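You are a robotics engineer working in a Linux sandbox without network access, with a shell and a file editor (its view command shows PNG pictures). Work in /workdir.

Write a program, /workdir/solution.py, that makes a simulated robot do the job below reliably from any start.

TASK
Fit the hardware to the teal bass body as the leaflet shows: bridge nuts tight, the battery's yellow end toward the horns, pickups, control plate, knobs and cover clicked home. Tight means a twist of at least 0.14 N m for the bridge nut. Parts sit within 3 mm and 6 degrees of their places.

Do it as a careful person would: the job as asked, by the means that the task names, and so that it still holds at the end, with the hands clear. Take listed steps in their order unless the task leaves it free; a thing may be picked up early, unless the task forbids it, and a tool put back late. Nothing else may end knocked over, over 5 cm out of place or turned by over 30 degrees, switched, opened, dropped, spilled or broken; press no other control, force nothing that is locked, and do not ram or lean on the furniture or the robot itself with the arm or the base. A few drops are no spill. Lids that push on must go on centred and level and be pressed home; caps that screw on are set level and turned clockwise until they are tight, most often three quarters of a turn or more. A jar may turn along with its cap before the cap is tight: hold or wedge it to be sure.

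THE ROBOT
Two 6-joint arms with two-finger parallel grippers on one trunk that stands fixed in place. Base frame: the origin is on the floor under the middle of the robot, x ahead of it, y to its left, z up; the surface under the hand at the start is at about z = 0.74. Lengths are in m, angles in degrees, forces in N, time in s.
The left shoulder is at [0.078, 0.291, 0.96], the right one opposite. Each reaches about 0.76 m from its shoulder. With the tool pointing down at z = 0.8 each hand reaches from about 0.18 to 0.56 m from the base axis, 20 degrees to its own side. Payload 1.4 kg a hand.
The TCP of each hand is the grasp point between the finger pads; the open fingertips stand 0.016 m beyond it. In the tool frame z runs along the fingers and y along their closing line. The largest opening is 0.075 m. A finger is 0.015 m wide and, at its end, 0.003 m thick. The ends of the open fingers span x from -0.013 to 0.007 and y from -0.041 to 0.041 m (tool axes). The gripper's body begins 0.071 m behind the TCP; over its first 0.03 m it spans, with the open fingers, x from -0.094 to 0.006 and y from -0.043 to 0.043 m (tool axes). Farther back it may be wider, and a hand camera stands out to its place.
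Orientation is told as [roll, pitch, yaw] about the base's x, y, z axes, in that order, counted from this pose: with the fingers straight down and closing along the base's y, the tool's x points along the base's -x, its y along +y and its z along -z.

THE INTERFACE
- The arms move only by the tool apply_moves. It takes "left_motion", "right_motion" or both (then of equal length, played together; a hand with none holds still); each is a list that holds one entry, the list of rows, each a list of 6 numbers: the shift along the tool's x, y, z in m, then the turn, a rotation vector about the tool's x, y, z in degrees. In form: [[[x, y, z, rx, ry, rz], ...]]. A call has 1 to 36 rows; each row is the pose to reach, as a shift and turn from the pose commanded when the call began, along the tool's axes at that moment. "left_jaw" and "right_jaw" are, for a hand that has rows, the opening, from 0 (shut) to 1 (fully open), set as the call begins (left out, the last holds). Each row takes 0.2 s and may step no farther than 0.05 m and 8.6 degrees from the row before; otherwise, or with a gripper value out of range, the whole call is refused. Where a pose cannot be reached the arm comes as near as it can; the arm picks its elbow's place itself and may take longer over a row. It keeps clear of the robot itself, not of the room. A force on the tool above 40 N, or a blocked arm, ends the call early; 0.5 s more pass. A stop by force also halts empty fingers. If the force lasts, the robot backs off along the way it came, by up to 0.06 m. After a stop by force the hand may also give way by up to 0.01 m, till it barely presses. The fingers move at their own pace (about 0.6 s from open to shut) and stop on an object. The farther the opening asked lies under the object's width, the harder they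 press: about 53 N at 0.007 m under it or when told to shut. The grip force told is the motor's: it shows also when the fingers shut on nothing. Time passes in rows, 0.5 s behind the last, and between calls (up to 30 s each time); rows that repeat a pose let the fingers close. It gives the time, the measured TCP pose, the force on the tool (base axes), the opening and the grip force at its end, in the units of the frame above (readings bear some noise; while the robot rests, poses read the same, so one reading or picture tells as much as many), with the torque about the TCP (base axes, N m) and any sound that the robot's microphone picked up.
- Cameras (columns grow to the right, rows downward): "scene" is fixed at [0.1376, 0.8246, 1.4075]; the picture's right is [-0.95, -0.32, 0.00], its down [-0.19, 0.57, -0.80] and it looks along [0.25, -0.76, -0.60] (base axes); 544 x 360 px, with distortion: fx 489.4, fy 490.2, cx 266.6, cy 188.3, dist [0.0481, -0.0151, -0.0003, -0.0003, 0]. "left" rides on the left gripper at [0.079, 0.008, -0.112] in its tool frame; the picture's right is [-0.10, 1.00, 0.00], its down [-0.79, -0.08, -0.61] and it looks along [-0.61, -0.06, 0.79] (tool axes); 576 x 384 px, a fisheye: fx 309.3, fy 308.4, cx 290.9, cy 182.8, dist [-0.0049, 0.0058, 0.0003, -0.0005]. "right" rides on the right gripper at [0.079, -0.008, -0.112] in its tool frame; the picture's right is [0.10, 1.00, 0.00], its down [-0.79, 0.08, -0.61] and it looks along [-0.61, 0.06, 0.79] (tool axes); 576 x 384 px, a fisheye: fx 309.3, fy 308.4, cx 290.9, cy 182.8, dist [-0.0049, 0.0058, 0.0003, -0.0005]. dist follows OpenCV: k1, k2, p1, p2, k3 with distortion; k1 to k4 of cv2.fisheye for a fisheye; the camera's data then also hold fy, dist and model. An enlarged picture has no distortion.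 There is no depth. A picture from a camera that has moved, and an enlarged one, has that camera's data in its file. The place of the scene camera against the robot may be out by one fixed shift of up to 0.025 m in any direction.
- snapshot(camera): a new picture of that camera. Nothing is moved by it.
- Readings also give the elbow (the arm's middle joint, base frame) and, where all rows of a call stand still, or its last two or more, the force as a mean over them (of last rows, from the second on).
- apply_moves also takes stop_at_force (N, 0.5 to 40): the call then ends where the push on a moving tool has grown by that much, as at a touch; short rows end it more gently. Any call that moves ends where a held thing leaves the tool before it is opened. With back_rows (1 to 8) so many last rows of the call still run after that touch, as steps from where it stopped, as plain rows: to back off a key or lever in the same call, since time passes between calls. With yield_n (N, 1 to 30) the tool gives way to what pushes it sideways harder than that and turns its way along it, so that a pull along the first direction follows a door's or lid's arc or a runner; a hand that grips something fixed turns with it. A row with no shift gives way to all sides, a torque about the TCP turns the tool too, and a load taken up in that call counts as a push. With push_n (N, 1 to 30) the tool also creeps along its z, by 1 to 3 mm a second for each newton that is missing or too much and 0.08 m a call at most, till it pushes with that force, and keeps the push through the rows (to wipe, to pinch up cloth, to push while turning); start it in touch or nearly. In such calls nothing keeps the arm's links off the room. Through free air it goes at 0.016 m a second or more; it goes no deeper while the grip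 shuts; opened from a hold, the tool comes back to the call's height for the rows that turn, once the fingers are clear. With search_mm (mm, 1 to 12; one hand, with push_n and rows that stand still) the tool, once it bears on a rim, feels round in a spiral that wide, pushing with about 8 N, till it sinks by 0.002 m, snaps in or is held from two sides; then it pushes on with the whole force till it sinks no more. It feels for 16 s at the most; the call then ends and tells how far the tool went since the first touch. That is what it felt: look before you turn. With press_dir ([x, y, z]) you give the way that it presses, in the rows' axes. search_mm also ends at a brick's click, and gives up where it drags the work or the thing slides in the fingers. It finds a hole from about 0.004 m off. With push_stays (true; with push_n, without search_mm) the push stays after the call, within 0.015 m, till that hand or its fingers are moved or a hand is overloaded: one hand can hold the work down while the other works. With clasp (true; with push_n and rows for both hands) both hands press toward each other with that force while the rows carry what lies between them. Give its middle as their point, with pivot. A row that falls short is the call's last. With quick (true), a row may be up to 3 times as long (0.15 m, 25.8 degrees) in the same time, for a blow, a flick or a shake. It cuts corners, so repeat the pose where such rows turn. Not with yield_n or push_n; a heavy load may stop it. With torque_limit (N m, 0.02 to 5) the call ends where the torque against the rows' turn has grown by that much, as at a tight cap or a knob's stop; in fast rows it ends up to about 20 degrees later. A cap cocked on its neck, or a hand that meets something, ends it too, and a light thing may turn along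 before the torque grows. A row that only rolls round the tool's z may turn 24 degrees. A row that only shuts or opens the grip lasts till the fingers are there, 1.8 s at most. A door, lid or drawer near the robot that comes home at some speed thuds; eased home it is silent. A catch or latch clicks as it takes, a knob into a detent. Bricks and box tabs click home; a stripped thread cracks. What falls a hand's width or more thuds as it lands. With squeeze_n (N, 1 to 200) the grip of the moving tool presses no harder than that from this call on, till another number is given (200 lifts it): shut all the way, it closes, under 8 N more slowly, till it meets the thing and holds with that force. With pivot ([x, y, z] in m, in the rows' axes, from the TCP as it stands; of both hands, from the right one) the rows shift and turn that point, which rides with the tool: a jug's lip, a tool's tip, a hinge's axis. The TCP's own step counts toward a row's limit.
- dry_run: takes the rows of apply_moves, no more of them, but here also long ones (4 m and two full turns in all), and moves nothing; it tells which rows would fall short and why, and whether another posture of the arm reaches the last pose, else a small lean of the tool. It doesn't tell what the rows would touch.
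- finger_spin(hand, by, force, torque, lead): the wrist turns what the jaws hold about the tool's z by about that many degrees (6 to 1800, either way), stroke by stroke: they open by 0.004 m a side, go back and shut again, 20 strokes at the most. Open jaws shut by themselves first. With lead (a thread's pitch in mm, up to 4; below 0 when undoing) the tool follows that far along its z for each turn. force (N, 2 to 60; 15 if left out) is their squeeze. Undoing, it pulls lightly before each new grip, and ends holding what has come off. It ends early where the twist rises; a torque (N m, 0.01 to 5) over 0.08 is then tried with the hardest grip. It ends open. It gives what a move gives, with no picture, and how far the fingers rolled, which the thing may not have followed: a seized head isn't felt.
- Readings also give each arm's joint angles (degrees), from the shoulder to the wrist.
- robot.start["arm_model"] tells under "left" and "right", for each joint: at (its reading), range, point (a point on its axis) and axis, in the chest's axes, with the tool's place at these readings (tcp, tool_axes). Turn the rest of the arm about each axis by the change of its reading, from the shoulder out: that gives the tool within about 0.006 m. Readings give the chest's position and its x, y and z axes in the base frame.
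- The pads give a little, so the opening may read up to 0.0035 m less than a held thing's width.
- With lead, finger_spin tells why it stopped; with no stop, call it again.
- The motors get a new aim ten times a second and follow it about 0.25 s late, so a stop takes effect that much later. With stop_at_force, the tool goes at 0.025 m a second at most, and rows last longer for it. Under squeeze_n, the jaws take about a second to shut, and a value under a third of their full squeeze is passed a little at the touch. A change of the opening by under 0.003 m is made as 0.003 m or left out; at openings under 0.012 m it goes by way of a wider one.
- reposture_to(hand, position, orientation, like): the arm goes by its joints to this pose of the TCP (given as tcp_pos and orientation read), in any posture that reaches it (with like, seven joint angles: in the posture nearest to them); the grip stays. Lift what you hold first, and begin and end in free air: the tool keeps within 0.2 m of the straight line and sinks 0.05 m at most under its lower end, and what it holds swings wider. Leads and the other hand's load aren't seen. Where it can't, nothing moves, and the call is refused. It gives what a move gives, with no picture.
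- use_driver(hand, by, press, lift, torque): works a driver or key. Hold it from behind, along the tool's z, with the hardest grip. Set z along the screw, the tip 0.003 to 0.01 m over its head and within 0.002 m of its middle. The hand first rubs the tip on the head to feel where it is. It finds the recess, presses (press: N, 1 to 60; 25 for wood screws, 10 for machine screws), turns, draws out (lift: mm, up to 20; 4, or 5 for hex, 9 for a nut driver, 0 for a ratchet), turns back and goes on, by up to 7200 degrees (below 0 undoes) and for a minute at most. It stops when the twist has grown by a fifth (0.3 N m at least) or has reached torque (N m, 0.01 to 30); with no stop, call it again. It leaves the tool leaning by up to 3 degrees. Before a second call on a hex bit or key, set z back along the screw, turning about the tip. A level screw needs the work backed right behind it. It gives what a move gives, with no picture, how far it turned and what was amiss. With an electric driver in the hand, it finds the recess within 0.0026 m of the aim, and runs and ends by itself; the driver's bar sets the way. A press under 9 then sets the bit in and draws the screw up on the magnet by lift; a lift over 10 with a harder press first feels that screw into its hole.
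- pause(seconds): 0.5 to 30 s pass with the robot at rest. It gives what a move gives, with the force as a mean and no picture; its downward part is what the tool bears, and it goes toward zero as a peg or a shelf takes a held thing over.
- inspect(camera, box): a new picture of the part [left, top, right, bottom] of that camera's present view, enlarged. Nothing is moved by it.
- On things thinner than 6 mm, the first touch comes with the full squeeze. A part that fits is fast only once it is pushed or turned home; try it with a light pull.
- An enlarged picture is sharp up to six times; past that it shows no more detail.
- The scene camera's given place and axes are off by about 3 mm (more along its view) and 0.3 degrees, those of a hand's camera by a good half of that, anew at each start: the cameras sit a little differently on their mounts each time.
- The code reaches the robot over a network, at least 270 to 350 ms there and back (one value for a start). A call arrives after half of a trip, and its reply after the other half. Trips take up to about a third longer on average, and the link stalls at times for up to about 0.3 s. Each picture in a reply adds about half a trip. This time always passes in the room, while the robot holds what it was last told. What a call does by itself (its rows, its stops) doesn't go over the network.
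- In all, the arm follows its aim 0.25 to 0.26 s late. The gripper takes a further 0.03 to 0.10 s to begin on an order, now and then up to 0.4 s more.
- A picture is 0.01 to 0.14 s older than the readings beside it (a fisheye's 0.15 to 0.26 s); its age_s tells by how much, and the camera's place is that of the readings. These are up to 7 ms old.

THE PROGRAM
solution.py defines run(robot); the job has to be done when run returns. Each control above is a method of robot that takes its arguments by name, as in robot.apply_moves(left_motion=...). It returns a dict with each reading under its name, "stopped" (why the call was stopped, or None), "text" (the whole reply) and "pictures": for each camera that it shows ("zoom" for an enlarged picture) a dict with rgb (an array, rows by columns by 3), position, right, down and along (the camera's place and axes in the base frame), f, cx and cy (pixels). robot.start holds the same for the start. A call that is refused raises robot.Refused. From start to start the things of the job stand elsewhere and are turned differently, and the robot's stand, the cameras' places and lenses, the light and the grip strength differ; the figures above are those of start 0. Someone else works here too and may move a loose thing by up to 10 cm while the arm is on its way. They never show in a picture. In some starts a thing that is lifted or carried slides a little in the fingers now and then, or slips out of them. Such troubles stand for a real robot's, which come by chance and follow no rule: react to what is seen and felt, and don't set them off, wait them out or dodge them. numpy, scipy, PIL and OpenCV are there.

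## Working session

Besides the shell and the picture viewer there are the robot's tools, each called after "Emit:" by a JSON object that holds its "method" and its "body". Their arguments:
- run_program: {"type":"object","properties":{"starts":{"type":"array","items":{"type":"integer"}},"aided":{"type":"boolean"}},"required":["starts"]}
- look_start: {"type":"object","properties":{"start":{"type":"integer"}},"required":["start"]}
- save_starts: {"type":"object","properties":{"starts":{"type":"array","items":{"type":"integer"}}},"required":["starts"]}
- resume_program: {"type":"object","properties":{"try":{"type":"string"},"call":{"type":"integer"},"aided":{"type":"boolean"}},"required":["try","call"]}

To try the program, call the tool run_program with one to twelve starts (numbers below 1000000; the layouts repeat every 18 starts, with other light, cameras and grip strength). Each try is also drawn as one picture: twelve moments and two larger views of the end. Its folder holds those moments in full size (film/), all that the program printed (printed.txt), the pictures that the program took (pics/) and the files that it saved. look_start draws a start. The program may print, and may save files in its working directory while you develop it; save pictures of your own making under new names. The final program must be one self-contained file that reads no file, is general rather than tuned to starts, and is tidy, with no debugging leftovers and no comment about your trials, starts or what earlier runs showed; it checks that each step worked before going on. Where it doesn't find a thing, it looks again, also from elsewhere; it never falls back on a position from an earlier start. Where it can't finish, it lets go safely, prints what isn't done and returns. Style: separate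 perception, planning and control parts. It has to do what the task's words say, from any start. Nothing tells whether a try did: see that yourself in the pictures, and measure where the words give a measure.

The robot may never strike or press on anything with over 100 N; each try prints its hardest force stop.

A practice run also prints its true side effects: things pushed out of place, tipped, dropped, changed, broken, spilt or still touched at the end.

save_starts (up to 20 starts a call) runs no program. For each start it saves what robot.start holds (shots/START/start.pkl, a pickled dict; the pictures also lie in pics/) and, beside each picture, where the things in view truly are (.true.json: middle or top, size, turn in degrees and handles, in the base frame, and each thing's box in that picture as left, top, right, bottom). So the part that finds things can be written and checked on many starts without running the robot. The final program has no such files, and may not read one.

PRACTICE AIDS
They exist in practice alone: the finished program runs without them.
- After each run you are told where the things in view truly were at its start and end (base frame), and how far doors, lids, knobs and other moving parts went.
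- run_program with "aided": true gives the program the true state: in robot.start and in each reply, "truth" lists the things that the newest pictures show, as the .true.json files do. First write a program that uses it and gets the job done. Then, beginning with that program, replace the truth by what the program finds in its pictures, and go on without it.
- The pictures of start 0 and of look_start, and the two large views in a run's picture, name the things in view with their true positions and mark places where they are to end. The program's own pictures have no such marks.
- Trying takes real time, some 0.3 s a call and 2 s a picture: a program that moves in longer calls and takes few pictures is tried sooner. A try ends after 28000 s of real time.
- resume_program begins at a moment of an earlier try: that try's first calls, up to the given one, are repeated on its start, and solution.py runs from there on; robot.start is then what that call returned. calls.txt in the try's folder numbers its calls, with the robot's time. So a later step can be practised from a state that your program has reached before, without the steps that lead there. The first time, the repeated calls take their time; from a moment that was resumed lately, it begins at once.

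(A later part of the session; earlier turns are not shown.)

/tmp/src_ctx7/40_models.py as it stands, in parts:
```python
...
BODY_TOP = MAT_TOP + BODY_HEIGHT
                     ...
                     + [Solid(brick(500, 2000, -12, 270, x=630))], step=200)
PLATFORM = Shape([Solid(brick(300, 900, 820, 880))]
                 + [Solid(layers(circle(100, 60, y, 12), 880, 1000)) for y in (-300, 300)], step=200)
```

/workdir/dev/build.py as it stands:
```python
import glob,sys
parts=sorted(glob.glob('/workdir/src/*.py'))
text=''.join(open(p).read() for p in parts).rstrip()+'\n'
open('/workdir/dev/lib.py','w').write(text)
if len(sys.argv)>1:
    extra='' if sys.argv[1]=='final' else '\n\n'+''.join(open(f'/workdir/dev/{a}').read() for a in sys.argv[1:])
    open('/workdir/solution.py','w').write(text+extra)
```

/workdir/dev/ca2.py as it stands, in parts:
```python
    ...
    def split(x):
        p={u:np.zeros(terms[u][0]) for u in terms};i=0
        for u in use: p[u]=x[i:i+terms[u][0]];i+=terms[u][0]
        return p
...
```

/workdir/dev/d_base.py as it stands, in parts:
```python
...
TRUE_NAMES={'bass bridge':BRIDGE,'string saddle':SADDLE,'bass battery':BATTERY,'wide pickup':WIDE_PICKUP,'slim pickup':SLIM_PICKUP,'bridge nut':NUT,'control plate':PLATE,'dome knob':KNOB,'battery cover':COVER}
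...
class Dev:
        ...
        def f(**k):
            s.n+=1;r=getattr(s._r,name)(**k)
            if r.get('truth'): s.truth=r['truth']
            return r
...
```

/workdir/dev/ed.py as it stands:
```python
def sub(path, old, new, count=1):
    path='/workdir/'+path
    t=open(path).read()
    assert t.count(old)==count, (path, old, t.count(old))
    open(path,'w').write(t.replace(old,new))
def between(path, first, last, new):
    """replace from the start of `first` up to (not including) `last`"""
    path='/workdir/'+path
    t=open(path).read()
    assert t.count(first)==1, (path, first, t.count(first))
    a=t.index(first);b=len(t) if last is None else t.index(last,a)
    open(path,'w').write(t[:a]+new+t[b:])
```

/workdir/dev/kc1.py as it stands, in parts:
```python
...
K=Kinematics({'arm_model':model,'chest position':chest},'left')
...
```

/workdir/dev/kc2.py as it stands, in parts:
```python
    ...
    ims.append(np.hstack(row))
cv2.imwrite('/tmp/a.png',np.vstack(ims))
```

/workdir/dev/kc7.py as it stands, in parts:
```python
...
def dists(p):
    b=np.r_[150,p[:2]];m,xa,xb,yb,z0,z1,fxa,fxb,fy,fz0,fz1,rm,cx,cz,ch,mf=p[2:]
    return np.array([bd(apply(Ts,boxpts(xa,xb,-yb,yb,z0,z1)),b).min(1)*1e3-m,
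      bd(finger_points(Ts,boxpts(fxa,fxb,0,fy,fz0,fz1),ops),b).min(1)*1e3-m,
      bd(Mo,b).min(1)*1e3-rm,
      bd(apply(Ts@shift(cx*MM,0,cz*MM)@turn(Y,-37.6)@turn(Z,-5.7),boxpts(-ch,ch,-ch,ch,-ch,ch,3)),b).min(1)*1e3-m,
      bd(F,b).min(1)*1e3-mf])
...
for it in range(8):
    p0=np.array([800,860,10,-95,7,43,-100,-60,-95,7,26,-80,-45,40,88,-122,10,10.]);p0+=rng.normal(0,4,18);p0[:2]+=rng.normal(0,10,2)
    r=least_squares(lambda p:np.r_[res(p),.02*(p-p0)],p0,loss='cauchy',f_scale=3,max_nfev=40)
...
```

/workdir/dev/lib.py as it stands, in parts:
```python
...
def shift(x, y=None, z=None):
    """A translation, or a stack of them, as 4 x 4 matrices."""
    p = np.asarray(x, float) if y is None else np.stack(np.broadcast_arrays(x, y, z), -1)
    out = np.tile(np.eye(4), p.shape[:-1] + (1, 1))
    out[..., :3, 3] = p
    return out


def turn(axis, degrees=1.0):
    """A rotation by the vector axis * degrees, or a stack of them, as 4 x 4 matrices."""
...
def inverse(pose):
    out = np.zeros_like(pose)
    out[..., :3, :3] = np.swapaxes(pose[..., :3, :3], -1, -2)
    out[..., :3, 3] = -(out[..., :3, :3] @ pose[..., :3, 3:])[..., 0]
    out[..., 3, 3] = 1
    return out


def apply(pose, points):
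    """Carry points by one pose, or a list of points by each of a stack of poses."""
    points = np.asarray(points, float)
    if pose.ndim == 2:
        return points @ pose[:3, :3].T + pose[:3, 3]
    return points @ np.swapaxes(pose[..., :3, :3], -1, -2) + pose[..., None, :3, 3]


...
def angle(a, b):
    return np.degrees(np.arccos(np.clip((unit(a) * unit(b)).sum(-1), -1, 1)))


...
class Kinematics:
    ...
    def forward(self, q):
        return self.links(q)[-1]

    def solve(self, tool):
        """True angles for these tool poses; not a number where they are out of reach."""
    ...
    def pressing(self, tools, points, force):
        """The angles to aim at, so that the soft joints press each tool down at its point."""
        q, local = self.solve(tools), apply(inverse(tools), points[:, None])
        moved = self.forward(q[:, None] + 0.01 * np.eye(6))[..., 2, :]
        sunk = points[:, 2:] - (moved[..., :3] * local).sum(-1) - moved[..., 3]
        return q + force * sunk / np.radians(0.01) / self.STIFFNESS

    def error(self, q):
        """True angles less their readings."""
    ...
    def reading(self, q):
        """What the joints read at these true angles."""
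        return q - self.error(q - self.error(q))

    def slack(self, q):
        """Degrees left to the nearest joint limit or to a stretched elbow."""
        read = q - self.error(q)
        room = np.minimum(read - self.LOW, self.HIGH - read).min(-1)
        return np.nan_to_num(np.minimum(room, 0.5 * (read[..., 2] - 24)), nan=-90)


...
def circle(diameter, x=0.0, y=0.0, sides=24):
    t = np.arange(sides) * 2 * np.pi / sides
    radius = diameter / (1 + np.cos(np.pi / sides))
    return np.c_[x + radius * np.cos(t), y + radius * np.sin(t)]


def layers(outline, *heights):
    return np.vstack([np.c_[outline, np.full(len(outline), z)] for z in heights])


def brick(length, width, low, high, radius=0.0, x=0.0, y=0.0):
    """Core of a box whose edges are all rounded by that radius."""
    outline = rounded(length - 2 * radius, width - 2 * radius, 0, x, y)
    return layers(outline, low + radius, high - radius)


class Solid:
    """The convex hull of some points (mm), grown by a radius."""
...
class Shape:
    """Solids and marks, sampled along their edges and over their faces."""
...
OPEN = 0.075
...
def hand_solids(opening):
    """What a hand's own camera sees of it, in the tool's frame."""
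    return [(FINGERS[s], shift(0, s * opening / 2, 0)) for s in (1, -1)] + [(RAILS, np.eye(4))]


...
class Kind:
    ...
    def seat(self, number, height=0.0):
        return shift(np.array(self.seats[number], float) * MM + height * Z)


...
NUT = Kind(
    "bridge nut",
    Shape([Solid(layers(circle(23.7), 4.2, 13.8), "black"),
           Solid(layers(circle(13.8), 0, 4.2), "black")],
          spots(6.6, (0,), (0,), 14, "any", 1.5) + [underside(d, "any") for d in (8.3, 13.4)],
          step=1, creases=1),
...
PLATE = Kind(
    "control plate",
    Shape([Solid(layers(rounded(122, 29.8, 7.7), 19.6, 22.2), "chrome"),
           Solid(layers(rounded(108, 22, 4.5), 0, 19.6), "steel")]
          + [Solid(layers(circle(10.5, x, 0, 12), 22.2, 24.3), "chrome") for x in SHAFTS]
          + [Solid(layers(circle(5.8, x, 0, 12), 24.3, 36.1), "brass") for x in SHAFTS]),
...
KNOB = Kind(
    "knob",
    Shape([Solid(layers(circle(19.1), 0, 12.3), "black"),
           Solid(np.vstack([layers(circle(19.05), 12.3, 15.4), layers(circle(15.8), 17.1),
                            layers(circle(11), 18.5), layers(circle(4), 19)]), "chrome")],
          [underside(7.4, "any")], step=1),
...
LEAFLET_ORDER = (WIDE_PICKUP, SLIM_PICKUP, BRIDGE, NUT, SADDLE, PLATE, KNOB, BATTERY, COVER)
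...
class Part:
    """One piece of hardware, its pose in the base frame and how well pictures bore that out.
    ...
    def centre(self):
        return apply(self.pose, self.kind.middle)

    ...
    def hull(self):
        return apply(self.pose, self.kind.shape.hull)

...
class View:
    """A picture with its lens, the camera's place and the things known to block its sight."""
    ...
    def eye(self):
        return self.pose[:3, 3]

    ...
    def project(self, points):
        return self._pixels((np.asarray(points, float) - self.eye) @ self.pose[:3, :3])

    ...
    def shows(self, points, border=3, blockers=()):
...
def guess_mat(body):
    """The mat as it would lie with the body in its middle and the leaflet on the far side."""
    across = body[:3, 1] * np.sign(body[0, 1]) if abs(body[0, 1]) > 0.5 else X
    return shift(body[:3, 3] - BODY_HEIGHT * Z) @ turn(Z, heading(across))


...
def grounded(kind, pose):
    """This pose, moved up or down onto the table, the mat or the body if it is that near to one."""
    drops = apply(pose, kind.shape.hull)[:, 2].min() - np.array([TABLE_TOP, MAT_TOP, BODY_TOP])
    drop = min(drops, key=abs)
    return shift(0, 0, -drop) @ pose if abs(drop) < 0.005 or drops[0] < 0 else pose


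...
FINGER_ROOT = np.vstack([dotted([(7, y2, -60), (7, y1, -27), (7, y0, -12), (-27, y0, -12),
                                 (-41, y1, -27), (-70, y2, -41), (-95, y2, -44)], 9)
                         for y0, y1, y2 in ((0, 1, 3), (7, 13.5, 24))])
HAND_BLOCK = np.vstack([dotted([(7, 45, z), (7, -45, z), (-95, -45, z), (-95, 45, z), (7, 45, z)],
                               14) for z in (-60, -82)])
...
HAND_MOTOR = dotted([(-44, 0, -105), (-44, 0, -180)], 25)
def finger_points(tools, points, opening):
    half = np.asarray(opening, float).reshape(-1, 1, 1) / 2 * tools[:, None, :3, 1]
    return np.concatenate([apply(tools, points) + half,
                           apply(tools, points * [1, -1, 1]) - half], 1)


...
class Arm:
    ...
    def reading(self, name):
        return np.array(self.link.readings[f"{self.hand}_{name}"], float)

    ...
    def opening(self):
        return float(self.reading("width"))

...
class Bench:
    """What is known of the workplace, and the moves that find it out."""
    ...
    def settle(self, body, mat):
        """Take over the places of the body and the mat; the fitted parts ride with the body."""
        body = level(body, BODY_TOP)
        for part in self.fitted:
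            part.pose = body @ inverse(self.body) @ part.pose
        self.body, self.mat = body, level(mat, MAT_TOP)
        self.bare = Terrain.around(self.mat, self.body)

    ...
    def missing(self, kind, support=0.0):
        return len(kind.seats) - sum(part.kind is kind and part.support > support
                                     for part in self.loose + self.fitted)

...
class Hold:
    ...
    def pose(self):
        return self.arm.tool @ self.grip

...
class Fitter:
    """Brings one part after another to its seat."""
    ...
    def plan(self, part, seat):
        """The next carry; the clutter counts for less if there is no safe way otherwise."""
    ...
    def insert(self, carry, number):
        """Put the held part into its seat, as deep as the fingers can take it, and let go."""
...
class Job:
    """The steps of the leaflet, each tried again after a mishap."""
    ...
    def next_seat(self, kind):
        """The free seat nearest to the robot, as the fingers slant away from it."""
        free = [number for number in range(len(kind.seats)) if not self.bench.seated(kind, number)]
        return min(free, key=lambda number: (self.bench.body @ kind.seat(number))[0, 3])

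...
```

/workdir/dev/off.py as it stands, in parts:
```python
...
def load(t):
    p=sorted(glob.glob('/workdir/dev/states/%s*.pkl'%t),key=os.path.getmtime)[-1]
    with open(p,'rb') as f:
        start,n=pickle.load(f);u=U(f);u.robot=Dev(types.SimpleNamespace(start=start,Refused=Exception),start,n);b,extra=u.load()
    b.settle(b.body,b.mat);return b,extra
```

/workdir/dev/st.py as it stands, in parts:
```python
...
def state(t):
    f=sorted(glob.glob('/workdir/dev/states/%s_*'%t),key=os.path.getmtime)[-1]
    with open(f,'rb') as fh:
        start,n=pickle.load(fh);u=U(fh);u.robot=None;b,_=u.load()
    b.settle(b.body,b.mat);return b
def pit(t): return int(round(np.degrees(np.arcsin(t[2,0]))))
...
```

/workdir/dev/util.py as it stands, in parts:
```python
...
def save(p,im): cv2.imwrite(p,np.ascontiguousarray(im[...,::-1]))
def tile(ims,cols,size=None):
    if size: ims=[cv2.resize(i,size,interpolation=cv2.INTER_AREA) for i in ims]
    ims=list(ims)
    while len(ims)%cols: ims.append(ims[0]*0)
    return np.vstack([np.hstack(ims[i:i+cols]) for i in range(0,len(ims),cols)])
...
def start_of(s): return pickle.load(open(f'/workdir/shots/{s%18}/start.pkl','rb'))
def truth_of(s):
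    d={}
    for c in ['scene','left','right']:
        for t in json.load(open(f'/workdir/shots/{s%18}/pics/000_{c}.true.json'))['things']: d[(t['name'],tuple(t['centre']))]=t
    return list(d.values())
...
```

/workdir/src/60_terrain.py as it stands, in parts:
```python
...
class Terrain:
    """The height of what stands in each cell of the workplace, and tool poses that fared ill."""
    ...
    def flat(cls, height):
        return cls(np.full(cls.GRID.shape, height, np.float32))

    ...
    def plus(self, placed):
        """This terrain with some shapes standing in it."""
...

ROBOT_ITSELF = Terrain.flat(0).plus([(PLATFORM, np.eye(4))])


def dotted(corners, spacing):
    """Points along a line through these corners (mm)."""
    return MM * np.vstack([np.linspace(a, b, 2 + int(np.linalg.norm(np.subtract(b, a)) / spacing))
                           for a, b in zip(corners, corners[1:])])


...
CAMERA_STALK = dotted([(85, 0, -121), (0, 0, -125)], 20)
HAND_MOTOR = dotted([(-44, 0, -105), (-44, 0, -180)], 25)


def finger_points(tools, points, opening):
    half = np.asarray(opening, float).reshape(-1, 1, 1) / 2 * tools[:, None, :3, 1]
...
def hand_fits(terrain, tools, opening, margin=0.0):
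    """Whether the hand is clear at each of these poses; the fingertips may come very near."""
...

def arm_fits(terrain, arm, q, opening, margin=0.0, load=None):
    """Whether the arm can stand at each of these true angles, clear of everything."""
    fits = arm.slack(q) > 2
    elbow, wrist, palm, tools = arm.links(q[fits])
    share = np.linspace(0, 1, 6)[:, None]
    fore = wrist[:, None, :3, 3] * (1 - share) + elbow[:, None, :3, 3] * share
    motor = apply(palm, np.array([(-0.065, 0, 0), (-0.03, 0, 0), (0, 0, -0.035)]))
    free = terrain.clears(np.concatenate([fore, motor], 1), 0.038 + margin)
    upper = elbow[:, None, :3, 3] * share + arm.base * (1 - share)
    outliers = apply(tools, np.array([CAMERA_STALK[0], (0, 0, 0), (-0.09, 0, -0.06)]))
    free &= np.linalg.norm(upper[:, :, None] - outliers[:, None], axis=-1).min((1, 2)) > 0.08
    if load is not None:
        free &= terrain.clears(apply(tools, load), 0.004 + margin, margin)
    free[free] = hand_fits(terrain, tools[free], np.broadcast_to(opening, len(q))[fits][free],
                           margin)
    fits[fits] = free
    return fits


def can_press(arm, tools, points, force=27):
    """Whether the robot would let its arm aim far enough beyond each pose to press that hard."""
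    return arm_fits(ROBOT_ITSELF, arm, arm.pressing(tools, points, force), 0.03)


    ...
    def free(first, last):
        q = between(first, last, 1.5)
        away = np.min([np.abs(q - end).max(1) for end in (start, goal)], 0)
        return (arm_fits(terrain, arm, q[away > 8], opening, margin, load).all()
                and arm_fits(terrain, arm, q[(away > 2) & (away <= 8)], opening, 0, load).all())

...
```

```bash
cd /workdir/dev && sed -i 's/cx,cz,ch,mf=p\[2:\]/cx,cz,ch,mf,cy=p[2:]/; s/shift(cx\*MM,0,cz\*MM)/shift(cx*MM,cy*MM,cz*MM)/; s/88,-122,10,10.\]);p0+=rng.normal(0,4,18)/92,-122,5,10.,8]);p0+=rng.normal(0,3,19)/; s/p0=np.array(\[800,860,10,/p0=np.array([790,853,15,/' kc7.py && (python3 kc7.py 1 >/tmp/k1 & python3 kc7.py 2 | head -8; wait; cat /tmp/k1); ls ../runs/038_start43/*study* | tail -4; ls ../runs/038_start43/pics | wc -l; sed -n 1,60p ../src/50_views.py
```

```text
205 89
169 [ 795.  848.   18.  -89.    3.   33.  -90.  -48.  -91.    2.   22.  -66.  -52.   38.   90. -121.    6.   13.    8.] [0.83 1.51 2.42 3.47]
588 [ 800.  844.  -17.  -98.    9.   49. -105.  -65. -100.   10.   26.  -77.  -43.   58.  107. -149.   43.   15.   15.] [1.5  4.28 5.7  9.02]
166 [ 795.  848.   18.  -85.   -5.   33.  -99.  -54.  -91.    3.   22.  -66.  -51.   43.   90. -121.    7.   13.    8.] [0.83 1.46 2.39 3.52]
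157 [ 794.  848.   18.  -88.  -22.   38.  -77.  -61.  -91.    3.   22.  -68.  -49.   37.   91. -121.    6.   13.    8.] [0.75 1.44 2.25 3.94]
158 [ 794.  848.   18.  -88.   -7.   38.  -75.  -66.  -91.    3.   22.  -68.  -49.   38.   91. -121.    6.   13.    8.] [0.77 1.48 2.28 3.51]
166 [ 794.  848.   17.  -86.   -5.   33. -100.  -72.  -91.    3.   23.  -66.  -51.   42.   90. -121.    7.   13.    8.] [0.79 1.5  2.36 3.51]
158 [ 794.  848.   18.  -88.   -7.   38.  -75.  -66.  -91.    3.   22.  -68.  -49.   37.   91. -121.    6.   13.    8.] [0.78 1.49 2.26 3.48]
205 89
166 [ 794.  848.   18.  -85.   -8.   33. -100.  -64.  -91.    3.   23.  -66.  -51.   46.   90. -121.    6.   13.    8.] [0.8  1.5  2.37 3.51]
158 [ 794.  848.   18.  -88.   -7.   38.  -75.  -66.  -91.    3.   22.  -68.  -49.   42.   91. -121.    6.   13.    8.] [0.78 1.47 2.28 3.5 ]
158 [ 794.  848.   18.  -88.   -7.   38.  -76.  -66.  -91.    3.   22.  -68.  -49.   37.   91. -121.    6.   13.    8.] [0.77 1.52 2.26 3.49]
159 [ 794.  848.   18.  -89.   -3.   37.  -76.  -58.  -91.    3.   22.  -69.  -49.   39.   91. -121.    6.   13.    8.] [0.82 1.46 2.29 3.49]
304 [ 820.  844.  -11. -209.   11.   78. -116.  -69.  139.   85.   60. -175.   19.   51.   39. -268.  116.   15.  -23.] [0.8  1.89 3.97 5.6 ]
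158 [ 794.  848.   17.  -88.   -7.   38.  -75.  -65.  -91.    3.   22.  -68.  -49.   37.   91. -121.    6.   13.    8.] [0.78 1.49 2.25 3.48]
166 [ 794.  848.   18.  -85.   -6.   33.  -99.  -58.  -91.    3.   22.  -67.  -50.   37.   90. -121.    6.   13.    8.] [0.77 1.46 2.3  3.61]
160 [ 794.  848.   18.  -89.   -0.   36.  -79.  -57.  -91.    3.   22.  -68.  -49.   43.   91. -121.    6.   13.    8.] [0.78 1.49 2.35 3.49]
0 [-2 -2 -2 -1 -1 -1 -1  0  0  0  0  0  0  0  0  1  2  2  2  3  6]
1 [-2 -2 -2 -2 -2 -1 -1 -1 -1 -1 -1 -1 -1 -1 -1 -1  0  0  0  0  0  0  0  0  0  0  0  0  0  0  0  0  0  0  0  0  0  0  0  0  0  0  0  0  0  0  0  0  0  0  0  1  1  1  1  1  1  1  1  1  1  1  1
  1  1  1  1  1  1  2  2]
2 []
3 [-3 -3 -2 -2 -1 -1 -1 -1 -1 -1 -1 -1 -1 -1 -1 -1 -1 -1  0  0  0  0  0  0  0  0  0  0  0  0  0  0  0  0  0  0  0  1  1  1  1  1  1  1  1  1  1  1  2  2  2  2  2  2  3  4]
4 [-5 -4 -4 -4 -4 -3 -3 -2 -2 -2 -2 -2 -2 -2 -2 -1 -1 -1 -1 -1 -1  0  0  0  0  0  0  0  0  0  0  0  0  1  1  1  1  1  1  1  1  1  1  1  1  1  1  2  2  2  2  2  2  2  2  2  2]
-4.0 4 0.075 True [ 237. -114.  773.] pitch -35 yaw 8 [  57.   42.  101.   26.   50. -102.]
-4.0 4 0.075 True [ 221. -102.  765.] pitch -40 yaw 16 [  58.   50.   86.   48.   50. -104.]
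-5.0 4 0.075 True [251. -46. 783.] pitch -10 yaw 24 [ 64.  49.  81.  63.  81. -94.]
6.0 0 0.0245 True [ 292. -107.  780.] pitch 17 yaw 27 [ 72.  43. 103.  14. 109. -87.]
-4.0 4 0.0245 True [249. -10. 792.] pitch -9 yaw 32 [ 61.  35. 103.  45.  81. -87.]
-4.0 4 0.0245 True [248. -85. 792.] pitch -14 yaw 36 [ 65.  38.  97.  36.  78. -77.]
../runs/038_start43/v_095_study.pkl
../runs/038_start43/v_102_study.pkl
../runs/038_start43/v_107_study.pkl
../runs/038_start43/v_186_study.pkl
682
# ======================================================================================
# Perception: pictures, and fitting shapes to their edges
# ======================================================================================

class View:
    """A picture with its lens, the camera's place and the things known to block its sight."""

    def __init__(self, picture):
        self.rgb = np.asarray(picture["rgb"])
        self.size = np.array(self.rgb.shape[1::-1])
        u, _, v = np.linalg.svd(np.array([picture[k] for k in ("right", "down", "along")], float))
        self.pose = frame(*(u @ v), picture["position"])
        self.focal = np.array([picture["f"], picture.get("fy", picture["f"])], float)
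        self.centre = np.array([picture["cx"], picture["cy"]], float)
        self.lens, self.dist = picture.get("model"), np.array(picture.get("dist", []), float)
        self.hand = self.read = self.local = None
        self.blockers = []
        self.white = np.ones(3)
        self.cache = {}

    @property
    def eye(self):
        return self.pose[:3, 3]

    def _pixels(self, local):
        x, y, z, k = local[..., 0], local[..., 1], local[..., 2], self.dist
        if self.lens == "fisheye":
            r = np.hypot(x, y) + 1e-12
            t = np.arctan2(r, z)
            gain = t * np.polyval(np.r_[k[::-1], 1], t * t) / r
            return np.stack([x * gain, y * gain], -1) * self.focal + self.centre
        x, y = x / np.maximum(z, 1e-4), y / np.maximum(z, 1e-4)
        if self.lens:
            r = np.minimum(x * x + y * y, 1.5)
            gain = 1 + r * (k[0] + r * (k[1] + r * k[4]))
            x, y = (x * gain + 2 * k[2] * x * y + k[3] * (r + 2 * x * x),
                    y * gain + 2 * k[3] * x * y + k[2] * (r + 2 * y * y))
        return np.stack([x, y], -1) * self.focal + self.centre

    def project(self, points):
        return self._pixels((np.asarray(points, float) - self.eye) @ self.pose[:3, :3])

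    def rays(self, pixels):
        """Directions (base axes) in which these pixels look."""
        flat = (np.asarray(pixels, float) - self.centre) / self.focal
        guess = flat.copy()
        for _ in range(5):
            r = np.linalg.norm(guess, axis=-1, keepdims=True) + 1e-12
            local = np.concatenate([guess * np.sin(r) / r, np.cos(r)] if self.lens == "fisheye"
                                   else [guess, np.ones_like(r)], -1)
            guess += flat - (self._pixels(local) - self.centre) / self.focal
        return unit(local) @ self.pose[:3, :3].T

    def ground(self, pixels, height):
        """Where these pixels lie on the level at that height."""
        rays = self.rays(pixels)
        return self.eye + rays * (height - self.eye[2]) / np.minimum(rays[..., 2:], -0.05)

    def scale(self, point):
        """Pixels per metre at that point."""
```

```bash
cd /workdir/dev && ls ../runs/038_start43/pics | grep -v json | sed -n 1,60p | tr '\n' ' '; cat ../runs/038_start43/pics/$(ls ../runs/038_start43/pics | grep json | sed -n 8p); cat util.py | head -40
```

```text
000_left.png 000_right.png 000_scene.png 001_left.png 006_zoom.png 008_zoom.png 010_left.png 013_left.png 017_left.png 020_left.png 024_left.png 028_left.png 031_left.png 038_zoom.png 040_zoom.png 042_right.png 046_right.png 049_right.png 052_right.png 055_right.png 058_right.png 060_right.png 064_right.png 068_right.png 070_right.png 074_right.png 076_right.png 079_right.png 083_left.png 086_left.png 089_left.png 091_left.png 093_left.png 097_zoom.png 1001_zoom.png 1003_zoom.png 1005_zoom.png 1007_zoom.png 1009_zoom.png 100_zoom.png 1011_zoom.png 1013_zoom.png 1018_left.png 1020_left.png 1023_left.png 1025_left.png 1027_left.png 1029_left.png 102_zoom.png 1031_left.png 1034_left.png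 1037_left.png 1040_right.png 1042_right.png 1044_right.png 1046_right.png 1048_right.png 1050_right.png 1053_right.png 1055_zoom.png {"position": [0.1321, 0.1787, 1.0573], "right": [-0.4356, 0.4844, -0.7587], "down": [0.52, 0.8234, 0.2272], "along": [0.7347, -0.2956, -0.6106], "f": 309.3, "cx": 290.9, "cy": 182.8, "fy": 308.4, "dist": [-0.0049, 0.0058, 0.0003, -0.0005], "model": "fisheye", "age_s": 0.192}import pickle,json,cv2,numpy as np,time
from lib import *
np.set_printoptions(suppress=True,precision=2,linewidth=170)
def save(p,im): cv2.imwrite(p,np.ascontiguousarray(im[...,::-1]))
def tile(ims,cols,size=None):
    if size: ims=[cv2.resize(i,size,interpolation=cv2.INTER_AREA) for i in ims]
    ims=list(ims)
    while len(ims)%cols: ims.append(ims[0]*0)
    return np.vstack([np.hstack(ims[i:i+cols]) for i in range(0,len(ims),cols)])
def overlay(v,items,scale=1,gamma=.8,text=None,crop=None,blockers=()):
    im=cv2.resize((255*(v.rgb/255)**gamma).astype(np.uint8),None,fx=scale,fy=scale,interpolation=cv2.INTER_CUBIC)
    cols=[(255,0,255),(0,255,0),(255,60,0),(0,160,255)]
    for k,(shape,pose) in enumerate(items):
        P=apply(pose,shape.edges(apply(inverse(pose),v.eye)).points);P=P[v.shows(P,0,blockers)]
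        for p in (v.project(P)+.5)*scale-.5: cv2.circle(im,(int(p[0]*16),int(p[1]*16)),10,cols[k%4],-1,cv2.LINE_AA,4)
    if text: cv2.putText(im,text,(3,18),0,.6,(255,255,0),2)
    return im
def rectify(v,F,xr,yr,res):
    xs=np.arange(xr[0],xr[1],res);ys=np.arange(yr[1],yr[0],-res)
    X_,Y_=np.meshgrid(xs,ys);P=apply(F,np.stack([X_,Y_,0*X_],-1))
    return cv2.remap(v.rgb,v.project(P).astype(np.float32),None,cv2.INTER_LINEAR)
def grid(im,xr,yr,res,step=0.02):
    im=im.copy()
    for x in np.arange(np.ceil(xr[0]/step)*step,xr[1],step):
        u=int(round((x-xr[0])/res));cv2.line(im,(u,0),(u,im.shape[0]),(255,0,255),1);cv2.putText(im,'%d'%round(x*1000),(u+2,12),0,.4,(255,255,0))
    for y in np.arange(np.ceil(yr[0]/step)*step,yr[1],step):
        u=int(round((yr[1]-y)/res));cv2.line(im,(0,u),(im.shape[1],u),(255,0,255),1);cv2.putText(im,'%d'%round(y*1000),(2,u-2),0,.4,(255,255,0))
    return im
def start_of(s): return pickle.load(open(f'/workdir/shots/{s%18}/start.pkl','rb'))
def truth_of(s):
    d={}
    for c in ['scene','left','right']:
        for t in json.load(open(f'/workdir/shots/{s%18}/pics/000_{c}.true.json'))['things']: d[(t['name'],tuple(t['centre']))]=t
    return list(d.values())
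def read_pose(r,h):
    T=shift(r[h+'_tcp_pos']);T[:3,:3]=Rotation.from_euler('xyz',r[h+'_orientation'],degrees=True).as_matrix();return T@DOWN
def refine_params(make,p0,groups,sig=None,iters=3,span=.8,verbose=True):
    """groups: list of [views, pose, prior(6x6), blockers]; fits shape parameters (mm) and poses together"""
    from scipy.spatial import cKDTree
    names=list(p0);p=np.array([p0[k] for k in names],float);first=p.copy()
```

```bash
cd /workdir/dev && cat >> st.py <<'EOF'
def load_view(b,run,name):
    d=json.load(open(f'/workdir/runs/{run}/pics/{name}.json'));d['rgb']=cv2.imread(f'/workdir/runs/{run}/pics/{name}.png')[...,::-1].copy()
    hand=name.split('_')[1];arm=b.arms[hand];v=View(d)
    told=inverse(arm.mount)@arm.lens.pose
    v.hand,v.read,v.white=hand,v.pose@inverse(told),arm.white;v.local=arm.lens.pose
    q=arm.kinematics.ideal.solve(v.read);v.pose=arm.kinematics.forward(q+arm.kinematics.error(q))@v.local
    v.blockers=[(shape,inverse(v.local)@pose) for shape,pose in hand_solids(OPEN)]
    return v
def snaps(run,lo=0,hi=1e9):
    n=[os.path.basename(f)[:-4] for f in glob.glob(f'/workdir/runs/{run}/pics/*.png') if 'zoom' not in f and 'scene' not in f]
    return sorted([x for x in n if lo<=int(x.split('_')[0])<=hi],key=lambda x:int(x.split('_')[0]))
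EOF
cat > /tmp/e2.py <<'EOF'
import sys;sys.path.insert(0,'/workdir/dev')
from st import *
b=state('416.1');ims=[]
for n in snaps('038_start43',5,95):
    v=load_view(b,'038_start43',n)
    L=np.c_[np.full(90,.15),np.linspace(-.45,.45,90),np.full(90,.85)]
    if v.shows(L).sum()<15: continue
    im=(255*(v.rgb/255)**.6).astype(np.uint8)
    for z,c in ((.88,(255,0,0)),(.85,(0,255,0)),(.82,(255,120,120)),(.79,(120,255,120))):
        P=np.vstack([L*[1,1,0]+[0,0,z]]+[np.c_[np.linspace(-.15,.15,30),np.full(30,s*.45),np.full(30,z)] for s in (1,-1)])
        for p in v.project(P[v.shows(P)]): cv2.circle(im,(int(p[0]),int(p[1])),1,c,-1)
    cv2.putText(im,n+str((v.eye*1e3).round()),(2,14),0,.5,(255,255,0));ims.append(im)
save('/tmp/a.png',tile(ims[:9],3));print(len(ims))
EOF
python3 /tmp/e2.py
```

```text
10
```

View /tmp/a.png

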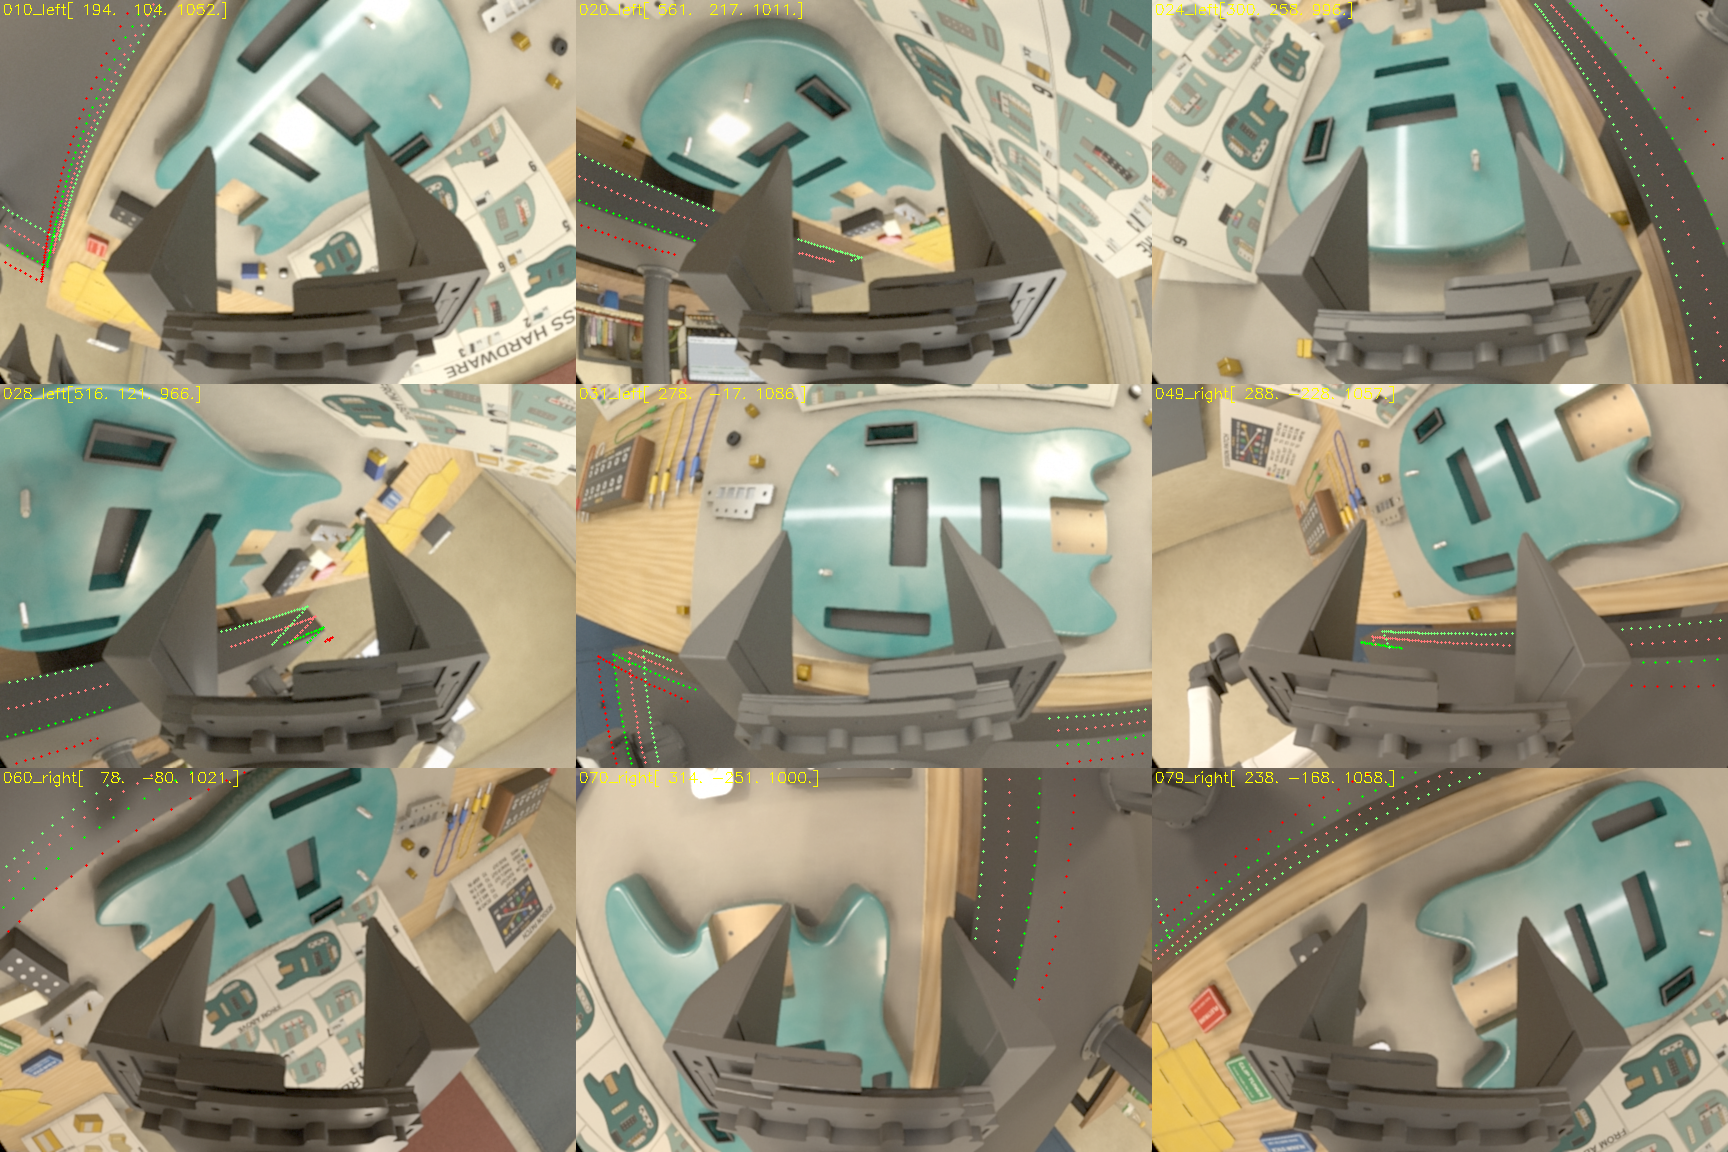

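```bash
cd /workdir/dev && cat > /tmp/e2.py <<'EOF'
import sys;sys.path.insert(0,'/workdir/dev')
from st import *
ims=[]
for t,run in (('490.8','038_start42'),('292.9','038_start45'),('380.4','038_start47')):
  b=state(t);k=0;print(b.arms['left'].kinematics.base,b.arms['right'].kinematics.base)
  for n in snaps(run,5,95):
    v=load_view(b,run,n)
    L=np.c_[np.full(90,.15),np.linspace(-.45,.45,90),np.full(90,.85)]
    if v.shows(L).sum()<18 or v.eye[0]<.27 or k>1: continue
    im=(255*(v.rgb/255)**.6).astype(np.uint8);k+=1
    for z,c in ((.85,(0,255,0)),(.79,(120,255,120))):
        P=np.vstack([L*[1,1,0]+[0,0,z]]+[np.c_[np.linspace(-.15,.15,30),np.full(30,s*.45),np.full(30,z)] for s in (1,-1)])
        for p in v.project(P[v.shows(P)]): cv2.circle(im,(int(p[0]),int(p[1])),1,c,-1)
    cv2.putText(im,run[-2:]+' '+n+str((v.eye*1e3).round()),(2,14),0,.5,(255,255,0));ims.append(im)
save('/tmp/a.png',tile(ims[:6],3,(480,320)));print(len(ims))
EOF
python3 /tmp/e2.py; cat > kc8.py <<'EOF'
from kc1 import *
Ts=np.array([c[0] for c in C]+[f[0] for f in free]);ops=np.array([c[1] for c in C]+[f[1] for f in free]);con=np.arange(len(Ts))<len(C)
def bd(P): return np.linalg.norm(np.maximum(np.abs(P-[0,0,.82])-[.15,.45,.03],0),axis=-1).min(1)*1e3
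D=np.array([bd(finger_points(Ts,np.vstack([FINGER_ROOT]),ops)),bd(apply(Ts,HAND_BLOCK)),bd(apply(Ts,np.array([[.091,.008,-.121]]))),bd(apply(Ts,HAND_MOTOR))])
m=np.array([14,11,25,38]);w=(D-m[:,None]).argmin(0)
for k in range(4): print(k,np.sort(D[k][con&(w==k)]).round().astype(int),np.sort(D[k][~con])[:5].round())
EOF
python3 kc8.py
```

```text
[0.06 0.3  0.96] [ 0.06 -0.3   0.96]
[0.06 0.3  0.96] [ 0.06 -0.3   0.96]
[0.06 0.3  0.96] [ 0.06 -0.3   0.96]
6
205 89
0 [ 6  7  8  8  8  9 10 10 10 10 10 10 10 11 11 11 11 11 11 12 12 12 12 12 12 12 12 12 13 13 13 13 13 13 13 13 13 13 14 14 14 14 14 14 14 14 14 14 14 15 15 15 15 15 15 15 15 15 15 15 15 15 15
 15 15 16 16 16 16 16 16 16 16 16 16 16 16 16 16 17 17 17 17 17 17 17 17 17 17 17 18 18 18 18 19 19 20 20 20 20 21 21 21 23 25 25 26 26 27 28 35 38] [14. 15. 15. 16. 16.]
1 [ 4  6  6  6  7  7  7  7  7  8  8  8  8  8  8  8  8  8  8  8  8  9  9  9  9 10 10 10 10 10 10 11 11 12 13 13 14 15] [ 9. 10. 10. 11. 12.]
2 [20 21 23 23 23 24 24 24 24 25 25 25 25 25 25 26 26 26 26 26 26 26 26 26 26 26 27 27 27 27 27 27 27 27 27 27 27 27 27 27 27 28 28 28 28 28 28 28 28 29 29 29 30 30 30] [19. 25. 27. 28. 28.]
3 [] [46. 46. 51. 58. 77.]
```

View /tmp/a.png

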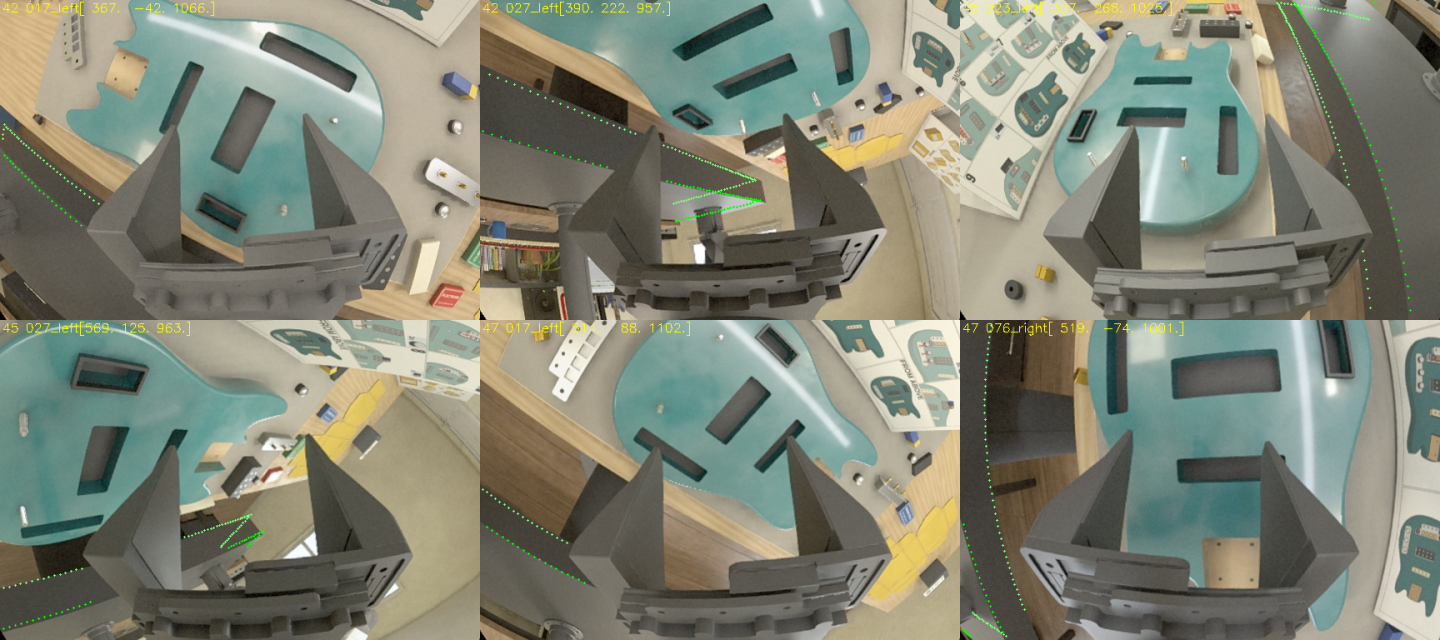

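```bash
cd /workdir/dev
python3 - <<'EOF'
from ed import *
sub('src/40_models.py','''PLATFORM = Shape([Solid(brick(300, 900, 820, 880))]
                 + [Solid(layers(circle(100, 60, y, 12), 880, 1000)) for y in (-300, 300)], step=200)''','''PLATFORM = Shape([Solid(brick(300, 900, 790, 850))]
                 + [Solid(layers(circle(100, 60, y, 12), 850, 1000)) for y in (-300, 300)], 200)''')
sub('src/60_terrain.py','''ROBOT_ITSELF = Terrain.flat(0).plus([(PLATFORM, np.eye(4))])


''','')
sub('src/60_terrain.py','''HAND_MOTOR = dotted([(-44, 0, -105), (-44, 0, -180)], 25)
''','''HAND_MOTOR = dotted([(-44, 0, -105), (-44, 0, -180)], 25)
FINGER_GUARD = dotted([(2, 2, -10), (3, 22, -49), (3, 22, -70), (-91, 22, -70), (-91, 22, -49),
                       (-22, 2, -10)], 12)
''')
sub('src/60_terrain.py','''def arm_fits(terrain''','''def allowed(arm, q, opening, margin=0.0):
    """Whether the robot, which goes by its readings, lets the hand so near to its platform."""
    def distance(points):
        box = PLATFORM.solids[0].corners
        return np.linalg.norm(points - np.clip(points, box.min(0), box.max(0)), axis=2).min(1)

    tools = arm.ideal.forward(arm.reading(q))
    fingers = finger_points(tools, FINGER_GUARD, np.maximum(opening, 0.032))
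    camera = apply(tools, np.array([(0.091, arm.side * 0.008, -0.121)]))
    return (distance(fingers) > 0.019 + margin) & (distance(camera) > 0.029 + margin)


def arm_fits(terrain''')
sub('src/60_terrain.py','''    free[free] = hand_fits(terrain, tools[free], np.broadcast_to(opening, len(q))[fits][free],
                           margin)
    fits[fits] = free
    return fits
''','''    opening = np.broadcast_to(opening, len(q))
    free[free] = hand_fits(terrain, tools[free], opening[fits][free], margin)
    fits[fits] = free
    fits[fits] = allowed(arm, q[fits], opening[fits], min(margin / 3, 0.004))
    return fits
''')
sub('src/60_terrain.py','''    return arm_fits(ROBOT_ITSELF, arm, arm.pressing(tools, points, force), 0.03)
''','''    q = arm.pressing(tools, points, force)
    return (arm.slack(q) > 2) & allowed(arm, q, 0.04, 0.002)
''')
EOF
python3 build.py; cat pl1.py | head -40; cat > kc9.py <<'EOF'
from kc1 import *
Ts=np.array([c[0] for c in C]+[f[0] for f in free]);ops=np.array([c[1] for c in C]+[f[1] for f in free]);con=np.arange(len(Ts))<len(C)
q=K.solve(Ts)
for m in (-.006,-.004,-.002,0,.002,.004): a=allowed(K,q,ops,m);print(m,'contact deemed allowed',a[con].mean().round(2),'free deemed barred',(~a[~con]).mean().round(2))
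EOF
python3 kc9.py
```

```text
import sys;sys.path.insert(0,'/workdir/dev')
from util import *
from rec1 import L,TN,Pool
R=pickle.load(open('/tmp/rec1.pkl','rb'));K={k.name:k for k in LEAFLET_ORDER}
def pitch(t): return int(np.degrees(np.arcsin(t[2,0])))
def job(s):
    if s in L:
        l=L[s];body,mat=l['body'],l['mat'];loose=[Part(K[r['kind']],grounded(K[r['kind']],r['pose'])) for r in R if r['s']==s]
    else:
        T=truth_of(s);t=[t for t in T if t['name']=='bass body'][0];body=shift(*t['centre'][:2],BODY_TOP)@turn(Z,t['yaw'])@shift(.0016,.0029,0);mat=guess_mat(body)
        loose=[Part(TN[t['name']],shift(t['centre'])@turn(Z,t['yaw'])@turn(X if t['name'] in('control plate','dome knob','bridge nut') else Y,t['tilt'])@shift(-TN[t['name']].middle)) for t in T if t['name'] in TN]
    bare=Terrain.around(mat,body);arms={h:Kinematics(start_of(s),h) for h in HANDS};fitted=[];out=[];T0=time.time()
    for k in LEAFLET_ORDER:
        for n in range(len(k.seats)):
            ps=[p for p in loose if p.kind is k]
            if not ps: continue
            p=ps[0];seat=body@k.seat(n);line='%s%d T%d:'%(k.name[:9],n,angle(p.pose[:3,2],Z));t0=time.time()
            for i in range(6):
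                T=bare.plus([(q.kind.shape,q.pose) for q in loose+fitted if q is not p and not(q.kind is k is SADDLE and q in fitted)])
                c=plan_carry(T,arms,p,seat)
                if c.cost>14: c=plan_carry(T,arms,p,seat,True);line+=' skew'
                if not np.isfinite(c.cost): line+=' NONE';break
                line+=' %s%.0f w%.0f %d>%d'%(c.hand[0],c.cost,c.width*1e3,pitch(c.pick),pitch(c.place))
                if c.rest is None: break
                p.pose=c.rest;line+=' %s,'%('B' if c.rest[2,3]>.785 else 'M')
            loose.remove(p);fitted.append(Part(k,seat))
            if i or 'NONE' in line or c.cost>7: out.append(line+' (%.0fs)'%(time.time()-t0))
    return '%d %.0fs: '%(s,time.time()-T0)+' | '.join(out)
if __name__=='__main__':
    for o in Pool(2).imap(job,list(map(int,sys.argv[1:])) or list(L)): print(o)Traceback (most recent call last):
  File "/workdir/dev/kc9.py", line 1, in <module>
    from kc1 import *
  File "/workdir/dev/kc1.py", line 2, in <module>
    from st import *
  File "/workdir/dev/st.py", line 2, in <module>
    from util import *
  File "/workdir/dev/util.py", line 2, in <module>
    from lib import *
  File "/workdir/dev/lib.py", line 480, in <module>
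    PLATFORM = Shape([Solid(brick(300, 900, 790, 850))]
                     + [Solid(layers(circle(100, 60, y, 12), 850, 1000)) for y in (-300, 300)], 200)
  File "/workdir/dev/lib.py", line 309, in __init__
    self.solids, self.marks, self.step = list(solids), list(marks), step * MM
                                                       ~~~~^^^^^^^
TypeError: 'int' object is not iterable
```

```bash
cd /workdir/dev && python3 - <<'EOF'
from ed import *
sub('src/40_models.py','''                 + [Solid(layers(circle(100, 60, y, 12), 850, 1000)) for y in (-300, 300)], 200)''','''                 + [Solid(layers(circle(100, 60, y, 12), 850, 1000)) for y in (-300, 300)],
                 step=200)''')
EOF
python3 build.py; python3 kc9.py; cat > pl3.py <<'EOF'
import sys;sys.path.insert(0,'/workdir/dev')
from st import *
from multiprocessing import Pool
INV={}
for f in glob.glob('/workdir/runs/0[3-9]*_start*/log.txt'):
    s=int(f.split('_start')[1].split('/')[0])
    for l in open(f):
        if l.startswith('CHECKPOINT inventory') and s>35: INV[s%18]=l.split()[-1]
class FakeRobot:
    Refused=Exception
    def __init__(s,start): s.start=start
def bench_of(s):
    T=truth_of(s)
    if s in INV: b=state(INV[s])
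    else:
        b=Bench(FakeRobot(start_of(s)));t=[t for t in T if t['name']=='bass body'][0]
        body=shift(*t['centre'][:2],BODY_TOP)@turn(Z,t['yaw'])@shift(.0016,.0029,0);b.settle(body,guess_mat(body))
    vars(b).setdefault('shunned',[])
    if any(t['name']=='bass body' for t in T):
        t=[t for t in T if t['name']=='bass body'][0]
        fix=b.body@shift(-.0016,-.0029,-.0095)@inverse(shift(*t['centre'][:2],.7825)@turn(Z,t['yaw']))
    for t in T+EXTRA.get(s,[]):
        k=TRUE_NAMES.get(t['name'])
        if k:
            c=apply(fix,t['centre'])
            if b.missing(k)>0 and not any(p.kind is k and np.linalg.norm(p.centre-c)<.015 for p in b.loose):
                b.loose.append(Part(k,grounded(k,fix@shift(t['centre'])@turn(Z,t['yaw'])@turn(X if k in(PLATE,KNOB,NUT) else Y,t['tilt'])@shift(-k.middle))))
    return b
EXTRA={7:[dict(name='string saddle',centre=[.168,.158,.747],yaw=90,tilt=90)]}
def job(s):
    b=bench_of(s);f=Fitter(b);out=[];T0=time.time();J=Job.__new__(Job);J.bench=b
    for k in LEAFLET_ORDER:
        for _ in k.seats:
            n=J.next_seat(k);seat=b.body@k.seat(n)
            ps=[p for p in b.loose if p.kind is k]
            if not ps: b.fitted.append(Part(k,seat,number=n));out.append(k.name+' absent');continue
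            p=min(ps,key=lambda p:angle(p.pose[:3,2],Z));line='%s%s T%d:'%(k.name[:9],(p.centre[:2]*1e3).round().astype(int),angle(p.pose[:3,2],Z));t0=time.time();bad=False
            for i in range(6):
                c=f.plan(p,seat)
                if not c: line+=' NONE';bad=True;break
                line+=' %s%s%.0f/%.1f w%.0f %d>%d'%(c.hand[0],'R'*c.rough,c.cost,c.risk,c.width*1e3,pit(c.pick),pit(c.place));bad|=c.rough or c.risk>4
                if c.rest is None: break
                p.pose=c.rest;line+=' %s,'%('B' if p.hull[:,2].min()>.785 else 'M')
            b.loose.remove(p);b.fitted.append(Part(k,seat,number=n))
            if i>1 or bad: out.append(line+' (%.0fs)'%(time.time()-t0))
    return '%d%s %.0fs: '%(s,'*'*(s in INV),time.time()-T0)+'\n     '.join(out)
if 'pl3' in sys.argv[0]:
    for o in Pool(2).imap(job,list(map(int,sys.argv[1:])) or range(18)): print(o,flush=True)
EOF
export OMP_NUM_THREADS=1; time python3 pl3.py
```

```text
205 89
-0.006 contact deemed allowed 0.92 free deemed barred 0.01
-0.004 contact deemed allowed 0.8 free deemed barred 0.01
-0.002 contact deemed allowed 0.43 free deemed barred 0.04
0 contact deemed allowed 0.12 free deemed barred 0.25
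0.002 contact deemed allowed 0.07 free deemed barred 0.37
0.004 contact deemed allowed 0.04 free deemed barred 0.65
Still running in the background as job /tmp/bash_jobs.1000/06d7f369f5f9 (pid 8793).
```

```bash
cat /tmp/bash_jobs.1000/06d7f369f5f9/stdout
```

```text
205 89
-0.006 contact deemed allowed 0.92 free deemed barred 0.01
-0.004 contact deemed allowed 0.8 free deemed barred 0.01
-0.002 contact deemed allowed 0.43 free deemed barred 0.04
0 contact deemed allowed 0.12 free deemed barred 0.25
0.002 contact deemed allowed 0.07 free deemed barred 0.37
0.004 contact deemed allowed 0.04 free deemed barred 0.65
```

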